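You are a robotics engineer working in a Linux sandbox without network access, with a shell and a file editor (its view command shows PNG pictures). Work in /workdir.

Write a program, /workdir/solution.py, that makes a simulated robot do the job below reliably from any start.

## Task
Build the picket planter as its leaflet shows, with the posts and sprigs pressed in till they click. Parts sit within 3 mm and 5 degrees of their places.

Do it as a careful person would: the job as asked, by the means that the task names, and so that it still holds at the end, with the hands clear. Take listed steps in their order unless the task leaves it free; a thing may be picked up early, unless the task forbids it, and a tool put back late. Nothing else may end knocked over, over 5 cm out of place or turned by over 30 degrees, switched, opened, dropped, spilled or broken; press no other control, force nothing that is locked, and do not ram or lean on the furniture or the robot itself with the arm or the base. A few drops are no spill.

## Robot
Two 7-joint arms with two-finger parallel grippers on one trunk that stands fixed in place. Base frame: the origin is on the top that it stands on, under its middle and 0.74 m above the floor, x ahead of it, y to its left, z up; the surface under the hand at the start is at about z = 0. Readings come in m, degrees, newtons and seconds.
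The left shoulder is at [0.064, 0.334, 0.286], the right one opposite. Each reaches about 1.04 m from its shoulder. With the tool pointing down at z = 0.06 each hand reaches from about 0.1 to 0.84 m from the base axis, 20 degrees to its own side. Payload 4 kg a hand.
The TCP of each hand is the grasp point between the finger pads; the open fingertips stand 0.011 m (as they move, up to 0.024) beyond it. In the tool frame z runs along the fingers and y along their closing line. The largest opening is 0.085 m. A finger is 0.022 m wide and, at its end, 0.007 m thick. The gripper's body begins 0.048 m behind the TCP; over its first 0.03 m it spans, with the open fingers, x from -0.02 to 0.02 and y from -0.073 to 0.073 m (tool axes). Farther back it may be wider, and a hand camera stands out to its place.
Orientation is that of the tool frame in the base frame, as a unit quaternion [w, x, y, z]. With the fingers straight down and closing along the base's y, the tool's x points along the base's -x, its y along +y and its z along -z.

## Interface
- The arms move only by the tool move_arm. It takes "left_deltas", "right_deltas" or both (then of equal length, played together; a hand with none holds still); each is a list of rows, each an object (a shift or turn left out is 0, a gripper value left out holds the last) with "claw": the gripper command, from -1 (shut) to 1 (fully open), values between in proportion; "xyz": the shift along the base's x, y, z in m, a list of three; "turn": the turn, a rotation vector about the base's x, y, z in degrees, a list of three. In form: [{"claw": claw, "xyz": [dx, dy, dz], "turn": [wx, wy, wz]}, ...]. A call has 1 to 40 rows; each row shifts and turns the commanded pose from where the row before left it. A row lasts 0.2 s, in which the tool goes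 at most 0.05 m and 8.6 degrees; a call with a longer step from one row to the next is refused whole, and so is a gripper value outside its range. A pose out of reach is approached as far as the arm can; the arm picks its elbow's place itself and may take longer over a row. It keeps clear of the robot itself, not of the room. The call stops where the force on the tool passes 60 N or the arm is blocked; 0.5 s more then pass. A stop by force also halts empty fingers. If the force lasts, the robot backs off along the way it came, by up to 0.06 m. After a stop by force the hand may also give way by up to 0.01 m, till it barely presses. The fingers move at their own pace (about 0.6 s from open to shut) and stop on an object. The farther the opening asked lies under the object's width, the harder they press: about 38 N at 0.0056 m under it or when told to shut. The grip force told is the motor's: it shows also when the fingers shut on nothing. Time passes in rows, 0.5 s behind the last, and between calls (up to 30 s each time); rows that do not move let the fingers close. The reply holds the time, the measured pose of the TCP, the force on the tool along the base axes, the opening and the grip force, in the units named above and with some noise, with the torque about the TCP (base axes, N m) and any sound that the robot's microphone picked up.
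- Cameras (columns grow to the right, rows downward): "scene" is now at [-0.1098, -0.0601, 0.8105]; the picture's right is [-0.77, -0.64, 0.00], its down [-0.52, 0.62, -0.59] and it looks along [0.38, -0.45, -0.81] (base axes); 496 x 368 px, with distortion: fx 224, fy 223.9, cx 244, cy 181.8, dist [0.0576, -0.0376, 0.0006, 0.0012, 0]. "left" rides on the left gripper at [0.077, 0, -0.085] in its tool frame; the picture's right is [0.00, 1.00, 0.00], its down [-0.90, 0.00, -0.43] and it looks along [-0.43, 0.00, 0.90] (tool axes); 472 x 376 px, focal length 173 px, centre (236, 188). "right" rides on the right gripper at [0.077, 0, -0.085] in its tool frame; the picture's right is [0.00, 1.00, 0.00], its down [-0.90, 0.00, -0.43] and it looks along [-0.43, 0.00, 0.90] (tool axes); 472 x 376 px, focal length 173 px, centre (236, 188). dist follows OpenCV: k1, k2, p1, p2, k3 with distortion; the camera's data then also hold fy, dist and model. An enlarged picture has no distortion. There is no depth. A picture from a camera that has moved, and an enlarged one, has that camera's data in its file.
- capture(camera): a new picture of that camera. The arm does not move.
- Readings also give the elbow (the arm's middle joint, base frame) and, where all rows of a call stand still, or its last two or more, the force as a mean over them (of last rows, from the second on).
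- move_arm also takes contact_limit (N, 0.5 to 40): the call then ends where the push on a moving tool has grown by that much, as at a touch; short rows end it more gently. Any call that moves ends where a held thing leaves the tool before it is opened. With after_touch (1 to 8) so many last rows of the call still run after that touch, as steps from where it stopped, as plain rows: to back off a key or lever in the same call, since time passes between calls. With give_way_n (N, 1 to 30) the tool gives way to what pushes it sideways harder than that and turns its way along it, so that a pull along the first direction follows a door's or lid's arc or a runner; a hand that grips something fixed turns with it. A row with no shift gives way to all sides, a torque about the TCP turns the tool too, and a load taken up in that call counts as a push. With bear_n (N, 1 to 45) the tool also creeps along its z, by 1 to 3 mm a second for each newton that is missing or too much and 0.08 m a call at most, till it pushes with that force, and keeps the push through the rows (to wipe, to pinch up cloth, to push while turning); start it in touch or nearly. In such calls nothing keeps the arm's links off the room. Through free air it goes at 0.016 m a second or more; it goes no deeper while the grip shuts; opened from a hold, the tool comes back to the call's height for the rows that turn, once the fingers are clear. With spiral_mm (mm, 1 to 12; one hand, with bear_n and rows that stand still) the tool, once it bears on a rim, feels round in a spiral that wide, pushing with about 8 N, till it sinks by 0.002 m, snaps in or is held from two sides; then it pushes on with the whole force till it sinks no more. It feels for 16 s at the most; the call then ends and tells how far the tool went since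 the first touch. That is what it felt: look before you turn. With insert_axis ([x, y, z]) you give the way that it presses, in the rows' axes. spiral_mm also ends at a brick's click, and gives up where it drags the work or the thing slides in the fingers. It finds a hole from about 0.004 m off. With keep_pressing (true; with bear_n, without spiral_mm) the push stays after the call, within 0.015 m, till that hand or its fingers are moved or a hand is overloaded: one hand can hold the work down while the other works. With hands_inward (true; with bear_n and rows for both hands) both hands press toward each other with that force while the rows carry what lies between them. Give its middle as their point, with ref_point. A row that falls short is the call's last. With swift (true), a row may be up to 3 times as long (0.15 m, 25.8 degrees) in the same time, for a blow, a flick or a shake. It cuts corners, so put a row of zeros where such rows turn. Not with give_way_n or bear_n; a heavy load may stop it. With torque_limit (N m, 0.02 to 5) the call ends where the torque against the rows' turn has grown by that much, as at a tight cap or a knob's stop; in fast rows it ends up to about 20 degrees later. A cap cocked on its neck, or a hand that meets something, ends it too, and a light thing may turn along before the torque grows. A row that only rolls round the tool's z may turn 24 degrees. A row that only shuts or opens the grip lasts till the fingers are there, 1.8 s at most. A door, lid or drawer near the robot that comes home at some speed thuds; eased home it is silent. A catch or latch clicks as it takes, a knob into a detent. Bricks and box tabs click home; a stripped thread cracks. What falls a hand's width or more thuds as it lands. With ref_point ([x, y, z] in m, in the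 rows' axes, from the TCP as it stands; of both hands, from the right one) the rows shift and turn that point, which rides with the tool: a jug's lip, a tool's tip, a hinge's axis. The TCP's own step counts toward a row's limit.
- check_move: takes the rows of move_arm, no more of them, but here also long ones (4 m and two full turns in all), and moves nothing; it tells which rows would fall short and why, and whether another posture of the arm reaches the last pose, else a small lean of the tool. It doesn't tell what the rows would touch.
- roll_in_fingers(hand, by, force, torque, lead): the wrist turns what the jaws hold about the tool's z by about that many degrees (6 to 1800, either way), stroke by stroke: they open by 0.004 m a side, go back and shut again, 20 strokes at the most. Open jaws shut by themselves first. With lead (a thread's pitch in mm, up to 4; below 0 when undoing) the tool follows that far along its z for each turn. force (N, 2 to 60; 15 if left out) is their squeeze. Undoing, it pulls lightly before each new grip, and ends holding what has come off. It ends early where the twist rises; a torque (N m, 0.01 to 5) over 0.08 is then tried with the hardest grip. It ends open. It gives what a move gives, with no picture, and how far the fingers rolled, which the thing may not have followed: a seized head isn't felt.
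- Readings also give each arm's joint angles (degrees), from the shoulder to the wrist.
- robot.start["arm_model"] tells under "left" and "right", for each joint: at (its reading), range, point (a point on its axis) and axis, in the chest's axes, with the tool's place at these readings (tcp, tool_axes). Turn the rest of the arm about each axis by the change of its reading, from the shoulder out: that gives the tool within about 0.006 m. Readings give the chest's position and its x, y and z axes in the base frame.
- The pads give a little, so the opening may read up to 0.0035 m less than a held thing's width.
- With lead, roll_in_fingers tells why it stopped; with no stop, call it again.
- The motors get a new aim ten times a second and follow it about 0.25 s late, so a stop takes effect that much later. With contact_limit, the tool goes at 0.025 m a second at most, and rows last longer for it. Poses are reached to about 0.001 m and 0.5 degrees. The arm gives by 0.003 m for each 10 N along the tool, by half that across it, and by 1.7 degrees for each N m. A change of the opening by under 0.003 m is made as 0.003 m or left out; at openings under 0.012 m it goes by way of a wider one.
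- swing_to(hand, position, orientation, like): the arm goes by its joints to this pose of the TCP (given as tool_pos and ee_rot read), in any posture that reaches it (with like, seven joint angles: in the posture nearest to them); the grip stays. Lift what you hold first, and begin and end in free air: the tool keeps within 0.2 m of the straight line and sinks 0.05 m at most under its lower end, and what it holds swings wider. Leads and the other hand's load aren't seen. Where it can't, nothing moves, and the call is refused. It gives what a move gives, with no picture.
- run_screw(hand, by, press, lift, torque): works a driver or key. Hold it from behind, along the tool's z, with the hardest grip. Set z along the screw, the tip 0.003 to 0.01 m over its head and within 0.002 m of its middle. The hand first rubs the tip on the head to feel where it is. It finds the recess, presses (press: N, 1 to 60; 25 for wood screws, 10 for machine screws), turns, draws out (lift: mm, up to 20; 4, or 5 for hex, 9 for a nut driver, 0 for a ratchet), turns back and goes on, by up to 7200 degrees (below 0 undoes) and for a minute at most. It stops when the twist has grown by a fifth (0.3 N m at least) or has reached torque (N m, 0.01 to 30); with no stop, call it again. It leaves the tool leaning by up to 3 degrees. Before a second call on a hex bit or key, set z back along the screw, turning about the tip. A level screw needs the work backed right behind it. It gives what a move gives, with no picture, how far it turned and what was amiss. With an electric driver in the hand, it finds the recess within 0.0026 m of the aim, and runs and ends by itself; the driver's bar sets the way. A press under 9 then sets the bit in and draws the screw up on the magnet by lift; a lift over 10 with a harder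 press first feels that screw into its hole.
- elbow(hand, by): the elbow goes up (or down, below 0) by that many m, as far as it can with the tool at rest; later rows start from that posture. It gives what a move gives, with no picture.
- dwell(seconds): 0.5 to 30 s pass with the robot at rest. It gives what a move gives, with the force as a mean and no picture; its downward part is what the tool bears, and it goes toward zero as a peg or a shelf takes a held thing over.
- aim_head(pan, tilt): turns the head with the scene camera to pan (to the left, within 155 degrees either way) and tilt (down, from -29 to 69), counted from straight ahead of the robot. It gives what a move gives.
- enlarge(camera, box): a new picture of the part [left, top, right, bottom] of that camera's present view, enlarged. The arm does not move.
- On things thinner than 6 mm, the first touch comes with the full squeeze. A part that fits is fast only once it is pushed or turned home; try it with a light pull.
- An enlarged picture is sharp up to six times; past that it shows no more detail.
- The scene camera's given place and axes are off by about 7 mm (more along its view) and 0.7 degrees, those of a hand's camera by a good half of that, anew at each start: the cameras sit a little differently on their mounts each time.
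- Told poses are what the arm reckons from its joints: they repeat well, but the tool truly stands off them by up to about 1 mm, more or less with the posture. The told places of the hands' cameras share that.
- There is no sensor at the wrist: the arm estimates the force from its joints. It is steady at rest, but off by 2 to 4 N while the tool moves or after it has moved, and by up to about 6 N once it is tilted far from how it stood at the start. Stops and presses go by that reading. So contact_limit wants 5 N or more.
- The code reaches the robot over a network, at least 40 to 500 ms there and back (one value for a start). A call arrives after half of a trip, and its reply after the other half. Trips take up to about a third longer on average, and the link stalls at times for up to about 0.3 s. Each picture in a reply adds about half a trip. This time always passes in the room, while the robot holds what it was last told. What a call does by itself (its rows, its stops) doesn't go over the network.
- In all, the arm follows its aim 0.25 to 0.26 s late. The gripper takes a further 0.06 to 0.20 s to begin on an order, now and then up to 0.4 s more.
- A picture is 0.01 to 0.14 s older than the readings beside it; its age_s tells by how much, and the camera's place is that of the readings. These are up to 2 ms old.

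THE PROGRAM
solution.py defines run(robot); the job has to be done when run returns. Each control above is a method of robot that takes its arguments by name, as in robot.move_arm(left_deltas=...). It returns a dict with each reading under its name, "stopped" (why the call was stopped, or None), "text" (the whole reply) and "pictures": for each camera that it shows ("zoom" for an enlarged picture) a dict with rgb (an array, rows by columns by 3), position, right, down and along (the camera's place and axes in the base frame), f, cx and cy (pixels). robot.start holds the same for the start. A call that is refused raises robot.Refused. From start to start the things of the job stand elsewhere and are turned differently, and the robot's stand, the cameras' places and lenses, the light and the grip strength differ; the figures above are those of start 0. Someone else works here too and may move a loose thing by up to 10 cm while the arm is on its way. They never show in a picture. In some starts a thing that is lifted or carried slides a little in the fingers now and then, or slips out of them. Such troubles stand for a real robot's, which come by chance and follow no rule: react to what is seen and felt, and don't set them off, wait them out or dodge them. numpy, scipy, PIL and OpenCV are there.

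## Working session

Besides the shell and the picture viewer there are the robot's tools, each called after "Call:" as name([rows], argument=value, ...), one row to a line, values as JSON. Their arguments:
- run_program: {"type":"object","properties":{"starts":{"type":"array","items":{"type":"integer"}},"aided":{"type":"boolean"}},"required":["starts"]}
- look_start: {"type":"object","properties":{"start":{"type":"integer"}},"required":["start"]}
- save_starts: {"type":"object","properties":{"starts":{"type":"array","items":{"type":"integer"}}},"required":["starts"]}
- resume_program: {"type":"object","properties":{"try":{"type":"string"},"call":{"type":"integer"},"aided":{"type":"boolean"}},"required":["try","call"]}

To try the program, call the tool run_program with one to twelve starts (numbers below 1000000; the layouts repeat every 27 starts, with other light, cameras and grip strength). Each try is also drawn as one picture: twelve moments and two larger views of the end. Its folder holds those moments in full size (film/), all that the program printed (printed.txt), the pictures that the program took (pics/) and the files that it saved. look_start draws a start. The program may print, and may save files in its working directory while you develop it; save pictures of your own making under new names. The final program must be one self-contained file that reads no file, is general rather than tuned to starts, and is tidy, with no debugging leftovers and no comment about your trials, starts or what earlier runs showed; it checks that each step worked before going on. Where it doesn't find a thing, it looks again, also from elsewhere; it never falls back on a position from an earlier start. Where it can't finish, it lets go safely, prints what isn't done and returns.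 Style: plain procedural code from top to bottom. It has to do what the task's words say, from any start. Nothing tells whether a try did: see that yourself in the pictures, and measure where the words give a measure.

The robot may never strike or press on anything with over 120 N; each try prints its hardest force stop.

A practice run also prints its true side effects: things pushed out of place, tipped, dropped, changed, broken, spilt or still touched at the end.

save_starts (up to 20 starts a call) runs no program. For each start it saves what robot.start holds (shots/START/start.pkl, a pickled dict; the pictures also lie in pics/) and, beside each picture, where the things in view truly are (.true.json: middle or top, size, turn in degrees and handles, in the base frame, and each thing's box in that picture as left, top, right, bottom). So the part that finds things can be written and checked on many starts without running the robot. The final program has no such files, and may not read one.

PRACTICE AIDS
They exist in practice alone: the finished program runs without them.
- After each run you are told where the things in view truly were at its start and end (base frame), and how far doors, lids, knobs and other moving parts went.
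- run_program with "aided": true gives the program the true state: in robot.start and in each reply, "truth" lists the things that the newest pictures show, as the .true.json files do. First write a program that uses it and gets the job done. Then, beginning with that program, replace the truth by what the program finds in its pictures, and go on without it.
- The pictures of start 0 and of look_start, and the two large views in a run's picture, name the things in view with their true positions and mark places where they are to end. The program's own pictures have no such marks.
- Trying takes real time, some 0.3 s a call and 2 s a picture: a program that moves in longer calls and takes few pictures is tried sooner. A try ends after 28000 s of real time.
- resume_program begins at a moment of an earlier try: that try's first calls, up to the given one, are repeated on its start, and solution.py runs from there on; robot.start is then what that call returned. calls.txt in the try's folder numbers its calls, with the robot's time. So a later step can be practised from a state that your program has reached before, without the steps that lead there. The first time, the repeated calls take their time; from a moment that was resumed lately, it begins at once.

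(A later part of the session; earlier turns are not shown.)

```bash
cd /workdir; ls -R runs/004_start0; cat runs/004_start0/calls.txt | cut -c1-200; head -50 runs/004_start0/printed.txt; cd runs/004_start0/pics; python3 -c "
import cv2,numpy as np,glob
f=sorted(glob.glob('*zoom.png'))
print(f)
ims=[cv2.imread(x) for x in f[1:5]]
cv2.imwrite('/workdir/v/a.png',cv2.resize(np.vstack([np.hstack(ims[:2]),np.hstack(ims[2:])]),None,fx=1.5,fy=1.5,interpolation=cv2.INTER_CUBIC))
"
```

```text
runs/004_start0:
calls.txt
film
film.png
pics
printed.txt
solution.py

runs/004_start0/film:
00_0s.png
01_0s.png
02_5s.png
03_5s.png
04_5s.png
05_5s.png
06_13s.png
07_13s.png
08_13s.png
09_13s.png
10_14s.png
11_14s.png

runs/004_start0/pics:
000_left.json
000_left.png
000_right.json
000_right.png
000_scene.json
000_scene.png
003_right.json
003_right.png
004_zoom.json
004_zoom.png
005_zoom.json
005_zoom.png
006_zoom.json
006_zoom.png
007_zoom.json
007_zoom.png
009_zoom.json
009_zoom.png
011_right.json
011_right.png
012_zoom.json
012_zoom.png
015_right.json
015_right.png
016_zoom.json
016_zoom.png
1 2.5 s move_arm
2 4.5 s move_arm
3 4.6 s capture
4 4.7 s enlarge
5 4.8 s enlarge
6 4.9 s enlarge
7 5.1 s enlarge
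8 5.2 s enlarge
9 7.3 s move_arm
10 7.3 s capture
11 7.5 s enlarge
12 13.3 s move_arm
13 13.3 s capture
14 13.5 s enlarge
time: 2.5
left_tool_pos: [0.4006, 0.1994, 0.4004]
left_ee_rot: [0.001, -0.002, 1.0, 0.001]
left_contact_force: [-1.3, -1.5, -1.9]
left_moment: [-0.09, -0.29, 0.13]
left_opening: 0.0852
left_grasp_force: 0.0
left_joint angles: [33.0, 6.6, 14.2, 82.5, -1.5, 91.1, 160.9]
left_elbow: [0.1049, 0.307, 0.7039]
right_tool_pos: [0.4229, -0.4635, 0.2751]
right_ee_rot: [0.0, 0.0, 1.0, 0.0]
right_contact_force: [0.5, -0.3, -0.2]
right_moment: [0.06, 0.01, 0.0]
right_opening: 0.0852
right_grasp_force: 0.0
right_joint angles: [23.4, 17.5, 57.5, 99.5, -15.5, 71.5, -142.0]
right_elbow: [0.184, -0.2862, 0.686]
left joints allow a turn about the tool's z of: [10.0, -340.0]
chest position: [-0.0, -0.0, 0.2858]
chest axes: [[1.0, 0.0, 0.0], [0.0, 1.0, 0.0], [0.0, 0.0, 1.0]]
head pan, tilt: [-50.1, 53.7]
[]
time: 4.5
left_tool_pos: [0.4006, 0.1993, 0.4004]
left_ee_rot: [0.002, -0.001, 1.0, 0.001]
left_contact_force: [-1.3, -1.5, -2.0]
left_moment: [-0.1, -0.28, 0.1]
left_opening: 0.0852
left_grasp_force: 0.0
left_joint angles: [33.0, 6.6, 14.2, 82.5, -1.5, 91.0, 160.9]
left_elbow: [0.105, 0.3081, 0.7041]
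right_tool_pos: [0.4501, -0.3699, 0.2499]
right_ee_rot: [0.383, -0.001, 0.924, -0.001]
right_contact_force: [1.7, 3.4, 0.2]
right_moment: [-0.25, 0.27, -0.13]
right_opening: 0.0852
right_grasp_force: 0.0
right_joint angles: [46.2, -9.7, 53.4, 144.4, -14.5, -3.3, -155.1]
right_elbow: [0.0199, -0.383, 0.7009]
right joints allow a turn about the tool's z of: [80.0, -360.0]
chest position: [-0.0, -0.0, 0.2858]
chest axes: [[1.0, 0.0, 0.0], [0.0, 1.0, 0.0], [0.0, 0.0, 1.0]]
head pan, tilt: [-50.1, 53.7]
[]
taken
1.73 times; it has an f, cx and cy of its own {'position': array([ 0.3355, -0.3701,  0.2562]), 'right': array([-0.0014,  1.    , -0.0032]), 'down': array([0.336 , 0.0035, 0.9418]), 'along': array([ 9.418e-01,  3.000e-04, -3.360e-01]), 'f': 299.6, 'cx': 236.0, 'cy': 326.2, 'age_s': 0.037, 'rgb': (376, 472, 3)}
3.92 times; it has an f, cx and cy of its own {'position': array([ 0.3355, -0.3701,  0.2562]), 'right': array([-0.0016,  1.    , -0.0032]), 'down': array([0.3361, 0.0036, 0.9418]), 'along': array([ 9.418e-01,  5.000e-04, -3.361e-01]), 'f': 676.2, 'cx': 455.3, 'cy': 658.0, 'age_s': 0.034, 'rgb': (376, 472, 3)}
3.92 times; it has an f, cx and cy of its own {'position': array([ 0.3355, -0.3701,  0.2563]), 'right': array([-0.0017,  1.    , -0.0032]), 'down': array([0.3361, 0.0036, 0.9418]), 'along': array([ 9.418e-01,  6.000e-04, -3.361e-01]), 'f': 676.2, 'cx': 24.5, 'cy': 658.0, 'age_s': 0.044, 'rgb': (376, 472, 3)}
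3.92 times; it has an f, cx and cy of its own {'position': array([ 0.3356, -0.3701,  0.2564]), 'right': array([-0.0017,  1.    , -0.0032]), 'down': array([0.3361, 0.0036, 0.9418]), 'along': array([ 9.418e-01,  6.000e-04, -3.361e-01]), 'f': 676.2, 'cx': 455.3, 'cy': 344.7, 'age_s': 0.041, 'rgb': (376, 472, 3)}
3.92 times; it has an f, cx and cy of its own {'position': array([ 0.3356, -0.3701,  0.2564]), 'right': array([-0.0018,  1.    , -0.0032]), 'down': array([0.3361, 0.0036, 0.9418]), 'along': array([ 9.418e-01,  6.000e-04, -3.361e-01]), 'f': 676.2, 'cx': 24.5, 'cy': 344.7, 'age_s': 0.038, 'rgb': (376, 472, 3)}
['004_zoom.png', '005_zoom.png', '006_zoom.png', '007_zoom.png', '009_zoom.png', '012_zoom.png', '016_zoom.png']
```

View /workdir/runs/004_start0/film.png

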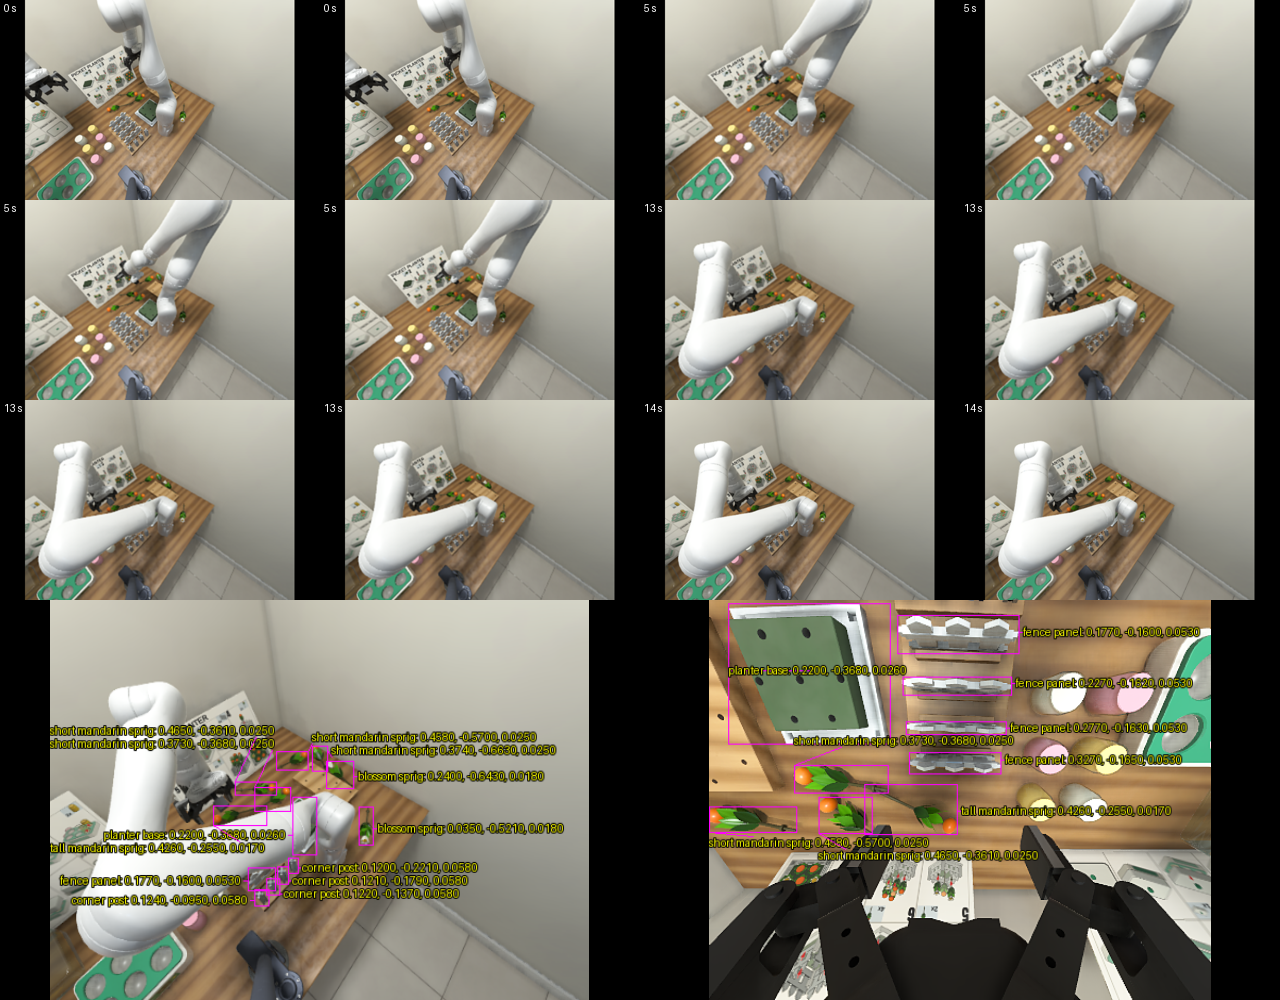

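View /workdir/v/a.png

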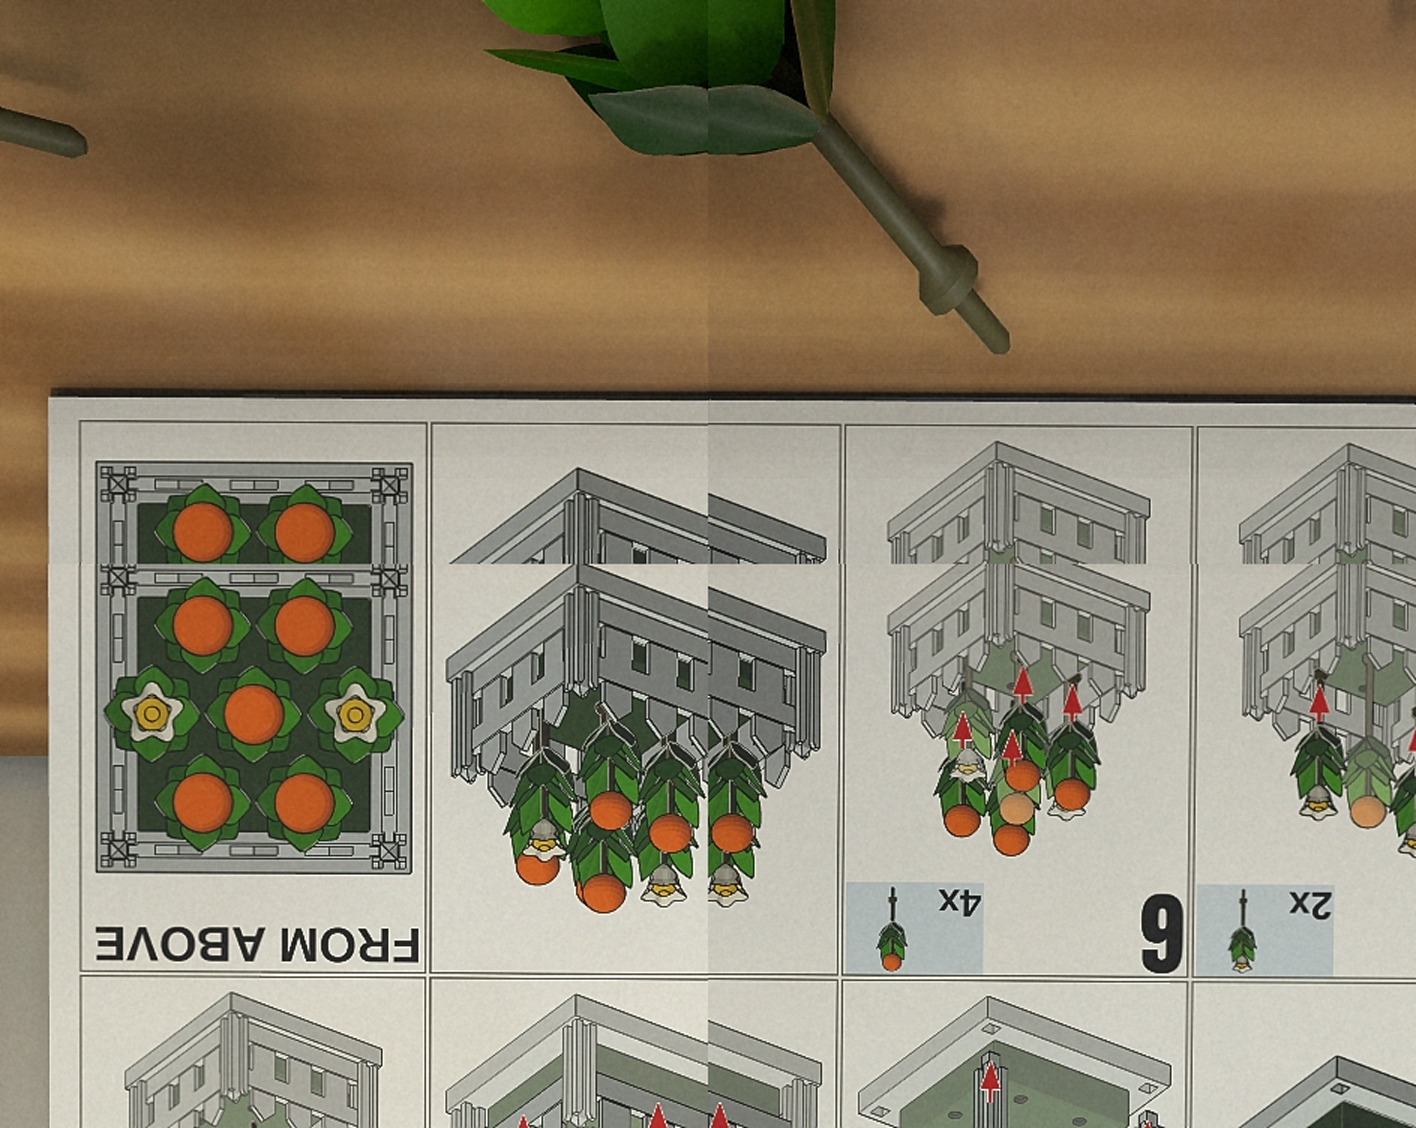

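```bash
cd /workdir; cat > solution.py <<'E'
import numpy as np, cv2, pickle
from scipy.spatial.transform import Rotation as Rot
def q2R(q): return Rot.from_quat([q[1],q[2],q[3],q[0]]).as_matrix()
def run(robot):
    st=dict(robot.start)
    def go(h,p,R):
        p0=np.array(st[h+'_tool_pos']);R0=q2R(st[h+'_ee_rot'])
        d=np.array(p)-p0; w=Rot.from_matrix(R@R0.T).as_rotvec(degrees=True)
        n=int(max(1,np.ceil(np.linalg.norm(d)/0.045),np.ceil(np.linalg.norm(w)/8)))
        r=robot.move_arm(**{h+'_deltas':[{'xyz':list(d/n),'turn':list(w/n)}]*n})
        st.update(r); print(r['stopped'],r[h+'_tool_pos'],r[h+'_joint angles'])
    def zoom(h,P,span):
        p=np.array(st[h+'_tool_pos']);R=q2R(st[h+'_ee_rot'])
        c=p+R@[0.077,0,-0.085]; d=R.T@(np.array(P)-c)
        z=d@[-0.43,0,0.903]; u=236+172.7*d[1]/z; v=188+172.7*(d@[-0.903,0,-0.43])/z
        w=span/z*172.7/2; hh=w*376/472
        b=[int(u-w),int(v-hh),int(u+w),int(v+hh)]
        print(b)
        return robot.enlarge(camera=h,box=b)
    D=np.diag([-1.,1,-1])
    def ry(a): return Rot.from_euler('y',a,degrees=True).as_matrix()
    def rx(a): return Rot.from_euler('x',a,degrees=True).as_matrix()
    def rz(a): return Rot.from_euler('z',a,degrees=True).as_matrix()
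    go('left',[0.40,0.2,0.4],D)
    go('right',[0.47,-0.37,0.30],ry(-50)@D)
    r=robot.capture(camera='right')
    for j in range(2):
        for i in range(3):
            robot.enlarge(camera='right',box=[130+i*90,90+j*72,220+i*90,162+j*72])
    go('right',[0.33,-0.37,0.17],D)
    zoom('right',[0.22,-0.368,0.03],0.22)
    zoom('right',[0.373,-0.368,0.02],0.2)
    go('left',[0.4,0.0,0.3],D)
    go('right',[0.45,-0.6,0.3],D)
    go('left',[0.22,-0.16,0.2],D)
    zoom('left',[0.122,-0.137,0.1],0.06)
    zoom('left',[0.122,-0.157,0.05],0.2)
    zoom('left',[0.177,-0.16,0.05],0.2)
    go('left',[0.3,-0.16,0.2],ry(20)@D)
    zoom('left',[0.177,-0.16,0.05],0.2)
    zoom('left',[0.122,-0.157,0.05],0.2)
E
```

```text
(no output)
```

Call:
run_program(starts=[0])

```text
start 0: the program crashed; ended at 8 s after 11 calls; force stops 0; side effects: none; picture: runs/005_start0/film.png
truly, at the start (base frame, m): planter base middle [0.22, -0.368, 0.026], turned -88.0 degrees; fence panel middle [0.177, -0.16, 0.053], turned -92.0 degrees; fence panel middle [0.227, -0.162, 0.053], turned -92.0 degrees; fence panel middle [0.277, -0.163, 0.053], turned -92.0 degrees; fence panel middle [0.327, -0.165, 0.053], turned -92.0 degrees; corner post middle [0.124, -0.095, 0.058], turned -92.0 degrees; corner post middle [0.122, -0.137, 0.058], turned -92.0 degrees; corner post middle [0.121, -0.179, 0.058], turned -92.0 degrees; corner post middle [0.12, -0.221, 0.058], turned -92.0 degrees; tall mandarin sprig middle [0.426, -0.255, 0.017], turned 169.0 degrees; blossom sprig middle [0.24, -0.643, 0.018], turned 85.0 degrees; blossom sprig middle [0.035, -0.521, 0.018], turned -148.0 degrees; short mandarin sprig middle [0.373, -0.368, 0.025], turned -14.0 degrees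; short mandarin sprig middle [0.374, -0.663, 0.025], turned 57.0 degrees; short mandarin sprig middle [0.458, -0.57, 0.025], turned -17.0 degrees; short mandarin sprig middle [0.465, -0.361, 0.025], turned -48.0 degrees
truly, at the end (base frame, m): planter base middle [0.22, -0.368, 0.026], turned -88.0 degrees; fence panel middle [0.177, -0.16, 0.053], turned -92.0 degrees; fence panel middle [0.227, -0.162, 0.053], turned -92.0 degrees; fence panel middle [0.277, -0.163, 0.053], turned -92.0 degrees; fence panel middle [0.327, -0.165, 0.053], turned -92.0 degrees; corner post middle [0.124, -0.095, 0.058], turned -92.0 degrees; corner post middle [0.122, -0.137, 0.058], turned -92.0 degrees; corner post middle [0.121, -0.179, 0.058], turned -92.0 degrees; corner post middle [0.12, -0.221, 0.058], turned -92.0 degrees; tall mandarin sprig middle [0.426, -0.255, 0.017], turned 169.0 degrees; blossom sprig middle [0.24, -0.643, 0.018], turned 85.0 degrees; blossom sprig middle [0.035, -0.521, 0.018], turned -148.0 degrees; short mandarin sprig middle [0.373, -0.368, 0.025], turned -14.0 degrees; short mandarin sprig middle [0.374, -0.663, 0.025], turned 57.0 degrees; short mandarin sprig middle [0.458, -0.57, 0.025], turned -17.0 degrees; short mandarin sprig middle [0.465, -0.361, 0.025], turned -48.0 degrees
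None [0.4006, 0.1994, 0.4004] [33.0, 6.6, 14.2, 82.5, -1.5, 91.1, 160.9]
None [0.4695, -0.3693, 0.3005] [26.4, -11.7, 32.6, 139.6, -2.0, 0.7, -169.3]
None [0.3302, -0.3707, 0.1701] [6.8, 6.9, 17.7, 128.8, -3.4, 44.6, -167.0]
[136, -8, 337, 152]
Traceback (most recent call last):
  File "solution.py", line 31, in run
    zoom('right',[0.22,-0.368,0.03],0.22)
    ~~~~^^^^^^^^^^^^^^^^^^^^^^^^^^^^^^^^^
  File "solution.py", line 19, in zoom
    return robot.enlarge(camera=h,box=b)
           ~~~~~~~~~~~~~^^^^^^^^^^^^^^^^
Refused: -8 is not a number from 0 to 376
```

```bash
cd /workdir; sed -i 's/        print(b)/        b=[max(0,b[0]),max(0,b[1]),min(472,b[2]),min(376,b[3])]/' solution.py; cd runs/005_start0/pics; python3 -c "
import cv2,numpy as np,glob
f=sorted(glob.glob('*zoom.png'))
print(f)
ims=[cv2.imread(x) for x in f[:6]]
cv2.imwrite('/workdir/v/a.png',np.vstack([np.hstack(ims[:3]),np.hstack(ims[3:])])[::-1,::-1])
"
```

```text
['004_zoom.png', '005_zoom.png', '006_zoom.png', '007_zoom.png', '009_zoom.png', '010_zoom.png']
```

Call:
run_program(starts=[0], aided=true)

```text
start 0: the program ran to its end; ended at 16 s after 21 calls; force stops 0; side effects: none; picture: runs/006_start0/film.png
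truly, at the start (base frame, m): planter base middle [0.22, -0.368, 0.026], turned -88.0 degrees; fence panel middle [0.177, -0.16, 0.053], turned -92.0 degrees; fence panel middle [0.227, -0.162, 0.053], turned -92.0 degrees; fence panel middle [0.277, -0.163, 0.053], turned -92.0 degrees; fence panel middle [0.327, -0.165, 0.053], turned -92.0 degrees; corner post middle [0.124, -0.095, 0.058], turned -92.0 degrees; corner post middle [0.122, -0.137, 0.058], turned -92.0 degrees; corner post middle [0.121, -0.179, 0.058], turned -92.0 degrees; corner post middle [0.12, -0.221, 0.058], turned -92.0 degrees; tall mandarin sprig middle [0.426, -0.255, 0.017], turned 169.0 degrees; blossom sprig middle [0.24, -0.643, 0.018], turned 85.0 degrees; blossom sprig middle [0.035, -0.521, 0.018], turned -148.0 degrees; short mandarin sprig middle [0.373, -0.368, 0.025], turned -14.0 degrees; short mandarin sprig middle [0.374, -0.663, 0.025], turned 57.0 degrees; short mandarin sprig middle [0.458, -0.57, 0.025], turned -17.0 degrees; short mandarin sprig middle [0.465, -0.361, 0.025], turned -48.0 degrees
truly, at the end (base frame, m): planter base middle [0.22, -0.368, 0.026], turned -88.0 degrees; fence panel middle [0.177, -0.16, 0.053], turned -92.0 degrees; fence panel middle [0.227, -0.162, 0.053], turned -92.0 degrees; fence panel middle [0.277, -0.163, 0.053], turned -92.0 degrees; fence panel middle [0.327, -0.165, 0.053], turned -92.0 degrees; corner post middle [0.124, -0.095, 0.058], turned -92.0 degrees; corner post middle [0.122, -0.137, 0.058], turned -92.0 degrees; corner post middle [0.121, -0.179, 0.058], turned -92.0 degrees; corner post middle [0.12, -0.221, 0.058], turned -92.0 degrees; tall mandarin sprig middle [0.426, -0.255, 0.017], turned 169.0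 degrees; blossom sprig middle [0.24, -0.643, 0.018], turned 85.0 degrees; blossom sprig middle [0.035, -0.521, 0.018], turned -148.0 degrees; short mandarin sprig middle [0.373, -0.368, 0.025], turned -14.0 degrees; short mandarin sprig middle [0.374, -0.663, 0.025], turned 57.0 degrees; short mandarin sprig middle [0.458, -0.57, 0.025], turned -17.0 degrees; short mandarin sprig middle [0.465, -0.361, 0.025], turned -48.0 degrees
None [0.4006, 0.1994, 0.4004] [33.0, 6.6, 14.2, 82.5, -1.5, 91.1, 160.9]
None [0.469, -0.3697, 0.3004] [27.6, -12.0, 34.0, 139.9, -5.1, 0.2, -166.1]
None [0.3301, -0.3699, 0.1705] [9.8, 7.1, 20.7, 128.6, -3.7, 45.1, -166.6]
None [0.4, 0.0013, 0.3006] [49.1, 23.0, 8.4, 78.7, -3.7, 78.5, 139.6]
None [0.4504, -0.6007, 0.2992] [-15.9, 24.6, 29.7, 79.0, -12.0, 79.5, -134.4]
None [0.2199, -0.1609, 0.1994] [75.3, 33.2, 5.8, 81.0, -3.4, 66.2, 110.9]
None [0.299, -0.1603, 0.1999] [55.1, 45.1, 0.7, 61.9, -16.8, 85.0, 128.9]
```

View /workdir/v/a.png

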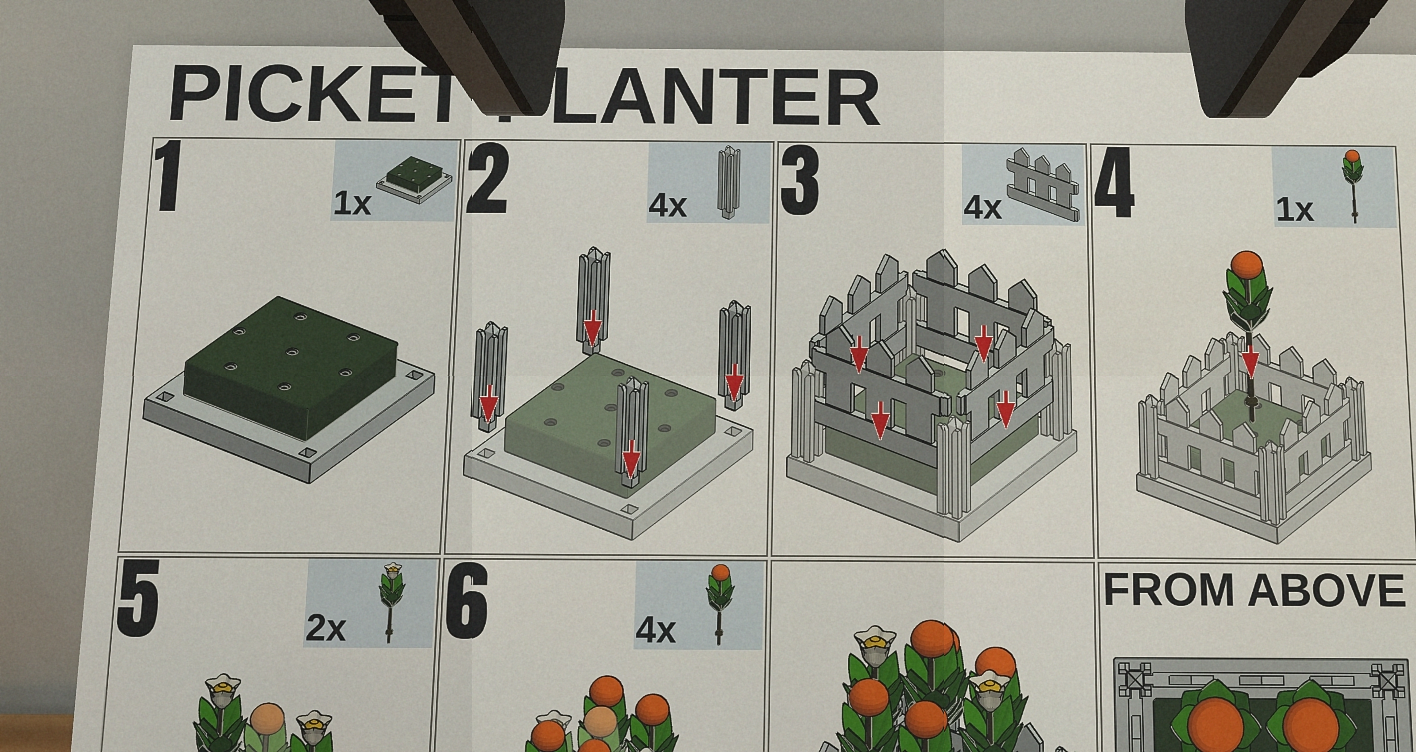

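```bash
cd /workdir; cat > sheet.py <<'E'
import cv2,numpy as np,sys
def sheet(files,out,cols=3,scale=1.0,label=True):
    ims=[]
    for x in files:
        im=cv2.imread(x) if isinstance(x,str) else x
        im=cv2.resize(im,(int(472*scale),int(376*scale)),interpolation=cv2.INTER_CUBIC if scale>=1 else cv2.INTER_AREA)
        if label and isinstance(x,str): cv2.putText(im,x.split('/')[-1][:-4],(3,14),0,0.45,(255,255,0),1)
        ims.append(im)
    while len(ims)%cols: ims.append(np.zeros_like(ims[0]))
    cv2.imwrite(out,np.vstack([np.hstack(ims[i:i+cols]) for i in range(0,len(ims),cols)]))
if __name__=='__main__':
    sheet(sys.argv[4:],sys.argv[1],int(sys.argv[2]),float(sys.argv[3]))
E
ls runs/006_start0/pics/*zoom.png; python3 sheet.py v/a.png 3 1.1 $(ls runs/006_start0/pics/*zoom.png | tail -7)
```

```text
runs/006_start0/pics/004_zoom.png
runs/006_start0/pics/005_zoom.png
runs/006_start0/pics/006_zoom.png
runs/006_start0/pics/008_zoom.png
runs/006_start0/pics/009_zoom.png
runs/006_start0/pics/010_zoom.png
runs/006_start0/pics/012_zoom.png
runs/006_start0/pics/013_zoom.png
runs/006_start0/pics/018_zoom.png
runs/006_start0/pics/019_zoom.png
runs/006_start0/pics/020_zoom.png
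runs/006_start0/pics/023_zoom.png
runs/006_start0/pics/024_zoom.png
```

View /workdir/v/a.png

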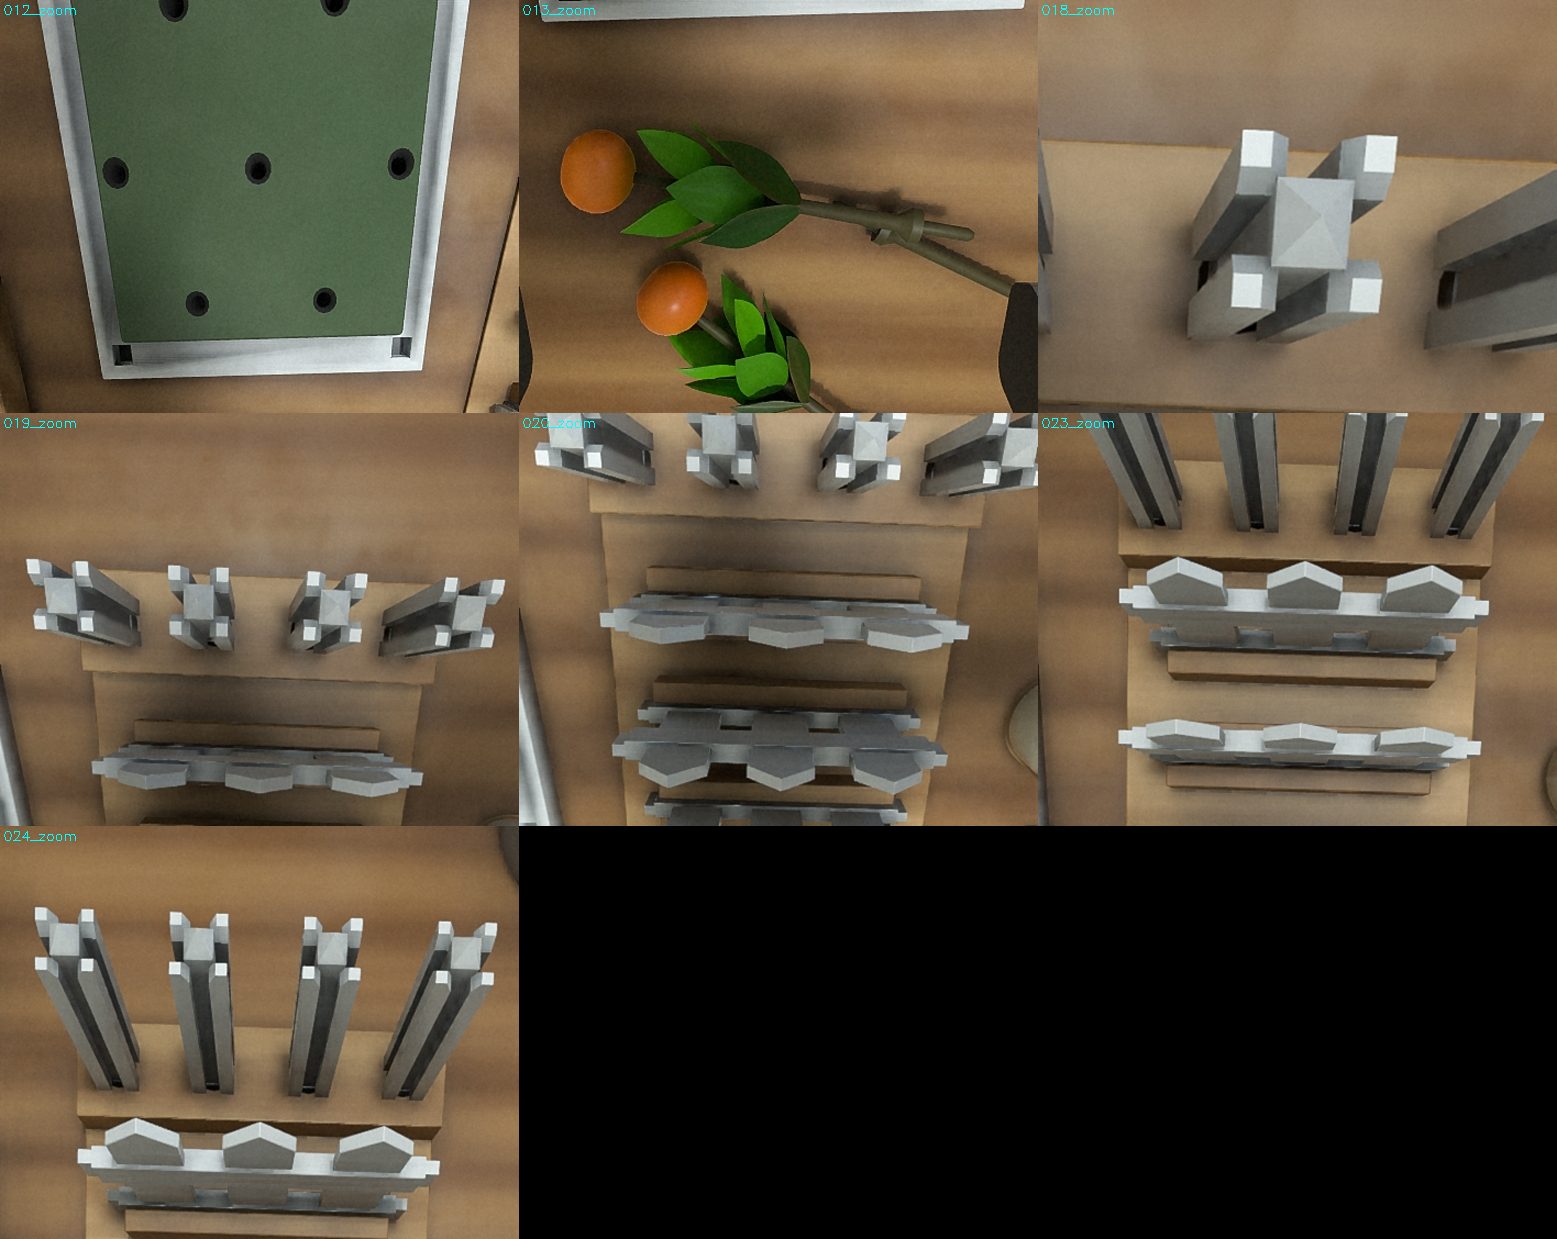

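```bash
cd /workdir; cat > fk0.py <<'E'
import pickle,numpy as np
from scipy.spatial.transform import Rotation as Rot
np.set_printoptions(precision=4,suppress=True)
def fk(m,q):
    R=np.eye(3);t=np.zeros(3);P=[];A=[]
    for p,a,q0,qq in zip(m['point'],m['axis'],m['at'],q):
        p=np.array(p);a=np.array(a)/np.linalg.norm(a)
        P.append(R@p+t);A.append(R@a)
        r=Rot.from_rotvec(a*np.radians(qq-q0)).as_matrix()
        t=t+R@(p-r@p);R=R@r
    return R@m['tcp']+t,R@np.array(m['tool_axes']).T,np.array(P),np.array(A)
for s in (0,1,6):
    d=pickle.load(open(f'shots/{s}/start.pkl','rb'))
    for h in('left','right'):
        p,R,P,A=fk(d['arm_model'][h],np.zeros(7))
        print(s,h,p,R.round(3).tolist());
        if s==0: print(np.hstack([P,A]))
d=pickle.load(open(f'shots/0/start.pkl','rb'))
for h,p,q in [('left',[0.4006, 0.1994, 0.4004],[33.0, 6.6, 14.2, 82.5, -1.5, 91.1, 160.9]),('right',[0.469, -0.3697, 0.3004],[27.6, -12.0, 34.0, 139.9, -5.1, 0.2, -166.1]),('right',[0.3302, -0.1592, 0.2497],[92.8, 50.9, 115.4, 113.5, -44.4, 92.9, -148.9]),('left',[0.2199, -0.1609, 0.1994],[75.3, 33.2, 5.8, 81.0, -3.4, 66.2, 110.9])]:
    print(fk(d['arm_model'][h],q)[0]+d['chest position']-p)
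for s in range(27):
    d=pickle.load(open(f'shots/{s}/start.pkl','rb'))
    print(s,d['chest position'],d['pictures']['scene']['position'],d['pictures']['scene']['f'],d['pictures']['right']['f'],d['pictures']['left']['f'],d['pictures']['right']['rgb'].shape,d['pictures']['right']['cx'], d['pictures']['right']['position']-d['right_tool_pos'],d['pictures']['right']['along'])
E
python3 fk0.py
```

```text
0 left [0.0601 0.3287 1.0447] [[-1.0, -0.0, 0.0], [0.0, -1.0, 0.0], [0.0, 0.0, 1.0]]
[[ 0.06    0.33   -0.1283  0.      0.     -1.    ]
 [ 0.0601  0.3354  0.      0.      1.      0.    ]
 [ 0.06    0.3418  0.2104  0.      0.      1.    ]
 [ 0.0599  0.3354  0.4208  0.0001  1.     -0.0001]
 [ 0.06    0.3291  0.6293  0.0001  0.0001  1.    ]
 [ 0.06    0.3289  0.7352 -0.0001  1.     -0.    ]
 [ 0.0601  0.3287  0.9026  0.0001  0.      1.    ]]
0 right [ 0.0599 -0.3286  1.0445] [[-1.0, -0.0, -0.0], [0.0, -1.0, 0.0], [-0.0, 0.0, 1.0]]
[[ 0.06   -0.33   -0.1283  0.      0.      1.    ]
 [ 0.06   -0.3353 -0.      0.      1.      0.    ]
 [ 0.06   -0.3418  0.2104  0.      0.     -1.    ]
 [ 0.06   -0.3354  0.4208  0.0001  1.      0.    ]
 [ 0.0599 -0.329   0.6292 -0.      0.     -1.    ]
 [ 0.06   -0.3288  0.735   0.0001  1.     -0.    ]
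 [ 0.0599 -0.3287  0.9025  0.0001 -0.0001 -1.    ]]
1 left [0.06   0.3287 1.0447] [[-1.0, 0.0, 0.0], [-0.0, -1.0, 0.0], [0.0, 0.0, 1.0]]
1 right [ 0.06   -0.3285  1.0446] [[-1.0, 0.0, 0.0], [-0.0, -1.0, 0.0], [0.0, 0.0, 1.0]]
6 left [0.06   0.3287 1.0447] [[-1.0, -0.0, -0.0], [0.0, -1.0, 0.0], [-0.0, 0.0, 1.0]]
6 right [ 0.06   -0.3286  1.0446] [[-1.0, 0.0, 0.0], [-0.0, -1.0, 0.0], [0.0, 0.0, 1.0]]
[-0.0004  0.0005 -0.0006]
[ 0.0004 -0.0003  0.0003]
[-0.0001  0.     -0.    ]
[ 0.0002 -0.0001  0.0002]
0 [-0.0, -0.0, 0.2858] [-0.1098 -0.0601  0.8105] 224.0 172.7 172.7 (376, 472, 3) 236.0 [-0.0774  0.      0.0853] [ 0.4303 -0.     -0.9027]
1 [-0.0001, 0.0, 0.286] [-0.1111 -0.0703  0.8206] 215.0 172.7 172.7 (376, 472, 3) 236.0 [-0.0765  0.0003  0.0854] [ 0.4321 -0.0006 -0.9018]
2 [0.0, -0.0001, 0.2857] [-0.1232 -0.0746  0.8168] 231.0 172.7 172.7 (376, 472, 3) 236.0 [-0.0759  0.0004  0.0832] [ 0.4319  0.0008 -0.902 ]
3 [-0.0001, -0.0002, 0.2857] [-0.1105 -0.0549  0.8054] 231.0 172.7 172.7 (376, 472, 3) 236.0 [-0.0771 -0.0001  0.0856] [ 0.4298 -0.0006 -0.9029]
4 [0.0, -0.0, 0.2857] [-0.1081 -0.0652  0.8173] 216.8 172.7 172.7 (376, 472, 3) 236.0 [-0.0769  0.0002  0.0849] [ 0.4311  0.0014 -0.9023]
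5 [0.0, -0.0001, 0.2858] [-0.0984 -0.0485  0.8105] 224.4 172.7 172.7 (376, 472, 3) 236.0 [-0.0765 -0.0005  0.0854] [ 0.4298  0.0014 -0.9029]
6 [-0.0001, -0.0001, 0.2859] [-0.0981 -0.0152  0.7961] 222.2 172.7 172.7 (376, 472, 3) 236.0 [-0.0764  0.0002  0.0853] [ 0.4299  0.0014 -0.9028]
7 [-0.0001, -0.0001, 0.2858] [-0.0943 -0.0207  0.8006] 242.9 172.7 172.7 (376, 472, 3) 236.0 [-0.0773  0.0001  0.0854] [ 0.4294 -0.0008 -0.9032]
8 [0.0, -0.0001, 0.2857] [-0.1076 -0.0612  0.8133] 233.7 172.7 172.7 (376, 472, 3) 236.0 [-0.0765 -0.0005  0.0852] [ 0.4317 -0.0011 -0.902 ]
9 [-0.0001, -0.0, 0.2858] [-0.0905 -0.0224  0.8047] 235.9 172.7 172.7 (376, 472, 3) 236.0 [-0.0769 -0.0001  0.0851] [ 0.4335  0.0014 -0.9012]
10 [0.0001, -0.0, 0.2857] [-0.0968 -0.0539  0.8168] 244.4 172.7 172.7 (376, 472, 3) 236.0 [-0.0771  0.0005  0.0852] [ 0.4302  0.0009 -0.9028]
11 [0.0001, -0.0001, 0.2857] [-0.0863 -0.0406  0.8182] 215.8 172.7 172.7 (376, 472, 3) 236.0 [-0.0769 -0.0001  0.0853] [ 0.4283  0.0001 -0.9036]
12 [0.0, 0.0001, 0.2858] [-0.1033 -0.0457  0.8044] 222.3 172.7 172.7 (376, 472, 3) 236.0 [-0.0762  0.0002  0.0851] [ 0.4299  0.0002 -0.9029]
13 [-0.0, -0.0, 0.2858] [-0.0953 -0.0131  0.7979] 239.2 172.7 172.7 (376, 472, 3) 236.0 [-0.0769  0.      0.085 ] [ 0.4314  0.0008 -0.9022]
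14 [-0.0001, 0.0, 0.2859] [-0.097  -0.0264  0.7999] 253.7 172.7 172.7 (376, 472, 3) 236.0 [-0.0765 -0.0002  0.0854] [ 0.4304  0.0011 -0.9027]
15 [-0.0, -0.0, 0.2858] [-0.1134 -0.0574  0.8055] 240.2 172.7 172.7 (376, 472, 3) 236.0 [-0.0767 -0.0001  0.0854] [ 0.4318  0.0018 -0.902 ]
16 [-0.0, 0.0001, 0.2858] [-0.0945 -0.0219  0.8006] 219.0 172.7 172.7 (376, 472, 3) 236.0 [-0.0767  0.      0.0856] [ 0.4305 -0.0004 -0.9026]
17 [-0.0001, 0.0001, 0.2858] [-0.1184 -0.0648  0.809 ] 243.9 172.7 172.7 (376, 472, 3) 236.0 [-0.0766 -0.0003  0.0853] [ 0.4305  0.0013 -0.9026]
18 [0.0001, -0.0001, 0.2857] [-0.0891 -0.0387  0.8136] 230.9 172.7 172.7 (376, 472, 3) 236.0 [-0.0774 -0.0003  0.0855] [ 0.429  -0.0019 -0.9033]
19 [-0.0001, -0.0, 0.2859] [-0.1048 -0.0424  0.7952] 223.7 172.7 172.7 (376, 472, 3) 236.0 [-0.077   0.0003  0.0856] [ 0.4294 -0.003  -0.9032]
20 [0.0, 0.0002, 0.2857] [-0.0934 -0.024   0.8024] 236.1 172.7 172.7 (376, 472, 3) 236.0 [-0.0774 -0.0001  0.0853] [ 0.4303 -0.0002 -0.9027]
21 [-0.0, 0.0001, 0.2858] [-0.1181 -0.0507  0.7977] 215.6 172.7 172.7 (376, 472, 3) 236.0 [-0.0776  0.0002  0.0853] [ 0.43   -0.0014 -0.9029]
22 [-0.0001, 0.0002, 0.2857] [-0.1028 -0.0498  0.8077] 217.2 172.7 172.7 (376, 472, 3) 236.0 [-0.0773  0.      0.0852] [ 0.4306  0.0003 -0.9025]
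23 [0.0, 0.0001, 0.2858] [-0.1036 -0.0437  0.8029] 232.3 172.7 172.7 (376, 472, 3) 236.0 [-0.0772  0.0001  0.0855] [ 0.4319  0.0007 -0.902 ]
24 [0.0001, 0.0001, 0.2859] [-0.1202 -0.0715  0.815 ] 217.2 172.7 172.7 (376, 472, 3) 236.0 [-0.0764 -0.0004  0.0853] [ 0.4285 -0.     -0.9035]
25 [-0.0001, -0.0, 0.2859] [-0.0996 -0.027   0.7981] 224.0 172.7 172.7 (376, 472, 3) 236.0 [-0.0767  0.0005  0.0855] [ 0.4299 -0.0004 -0.9029]
26 [-0.0001, 0.0002, 0.2858] [-0.1182 -0.0524  0.7988] 216.5 172.7 172.7 (376, 472, 3) 236.0 [-0.0769 -0.0004  0.0857] [ 0.4304  0.0022 -0.9027]
```

View /workdir/v/m1.png

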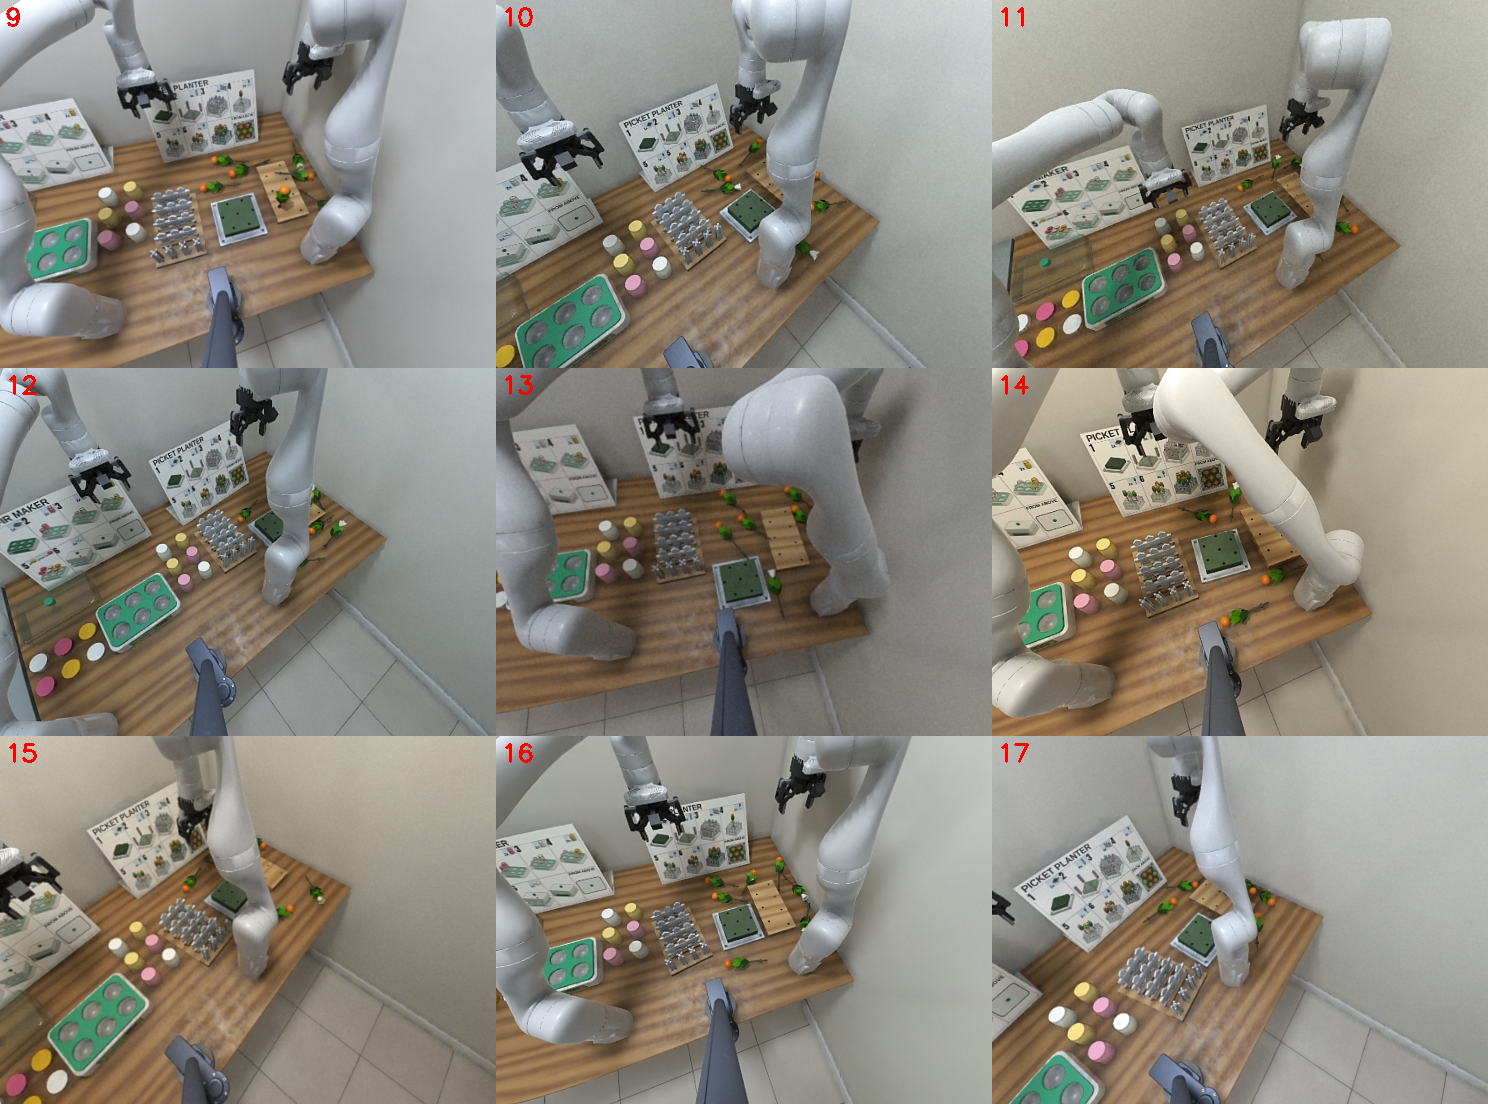

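```bash
cd /workdir; cat > ortho0.py <<'E'
import pickle,numpy as np,cv2
def proj(c,P):
    d=P-c['position']; z=d@c['along']; x=d@c['right']/z; y=d@c['down']/z
    if 'dist' in c:
        k1,k2,p1,p2,k3=c['dist']; r=x*x+y*y; g=1+k1*r+k2*r*r
        bad=(r>2.2)|(z<0)
        x,y=x*g+2*p1*x*y+p2*(r+2*x*x),y*g+p1*(r+2*y*y)+2*p2*x*y
        x[bad]=-9
    return c['cx']+c['f']*x,c['cy']+c.get('fy',c['f'])*y
ims=[]
for s in (0,6,13,12):
    d=pickle.load(open(f'shots/{s}/start.pkl','rb'));c=d['pictures']['scene']
    row=[]
    for z in (0,-0.74):
        X,Y=np.meshgrid(np.arange(0.9,-0.7,-0.004),np.arange(0.4,-1.2,-0.004),indexing='ij')
        u,v=proj(c,np.stack([X,Y,X*0+z],-1))
        im=cv2.remap(c['rgb'][:,:,::-1],u.astype('f4'),v.astype('f4'),cv2.INTER_LINEAR)
        for k in range(0,400,25):
            cv2.line(im,(k,0),(k,399),(255,0,0) if k!=100 else (0,0,255),1) if k%50==0 else None
            cv2.line(im,(0,k),(399,k),(255,0,0) if k!=225 else (0,0,255),1) if k%50==25 else None
        row.append(im)
    ims.append(np.vstack(row))
cv2.imwrite('v/a.png',np.hstack(ims))
E
python3 ortho0.py
```

```text
(no output)
```

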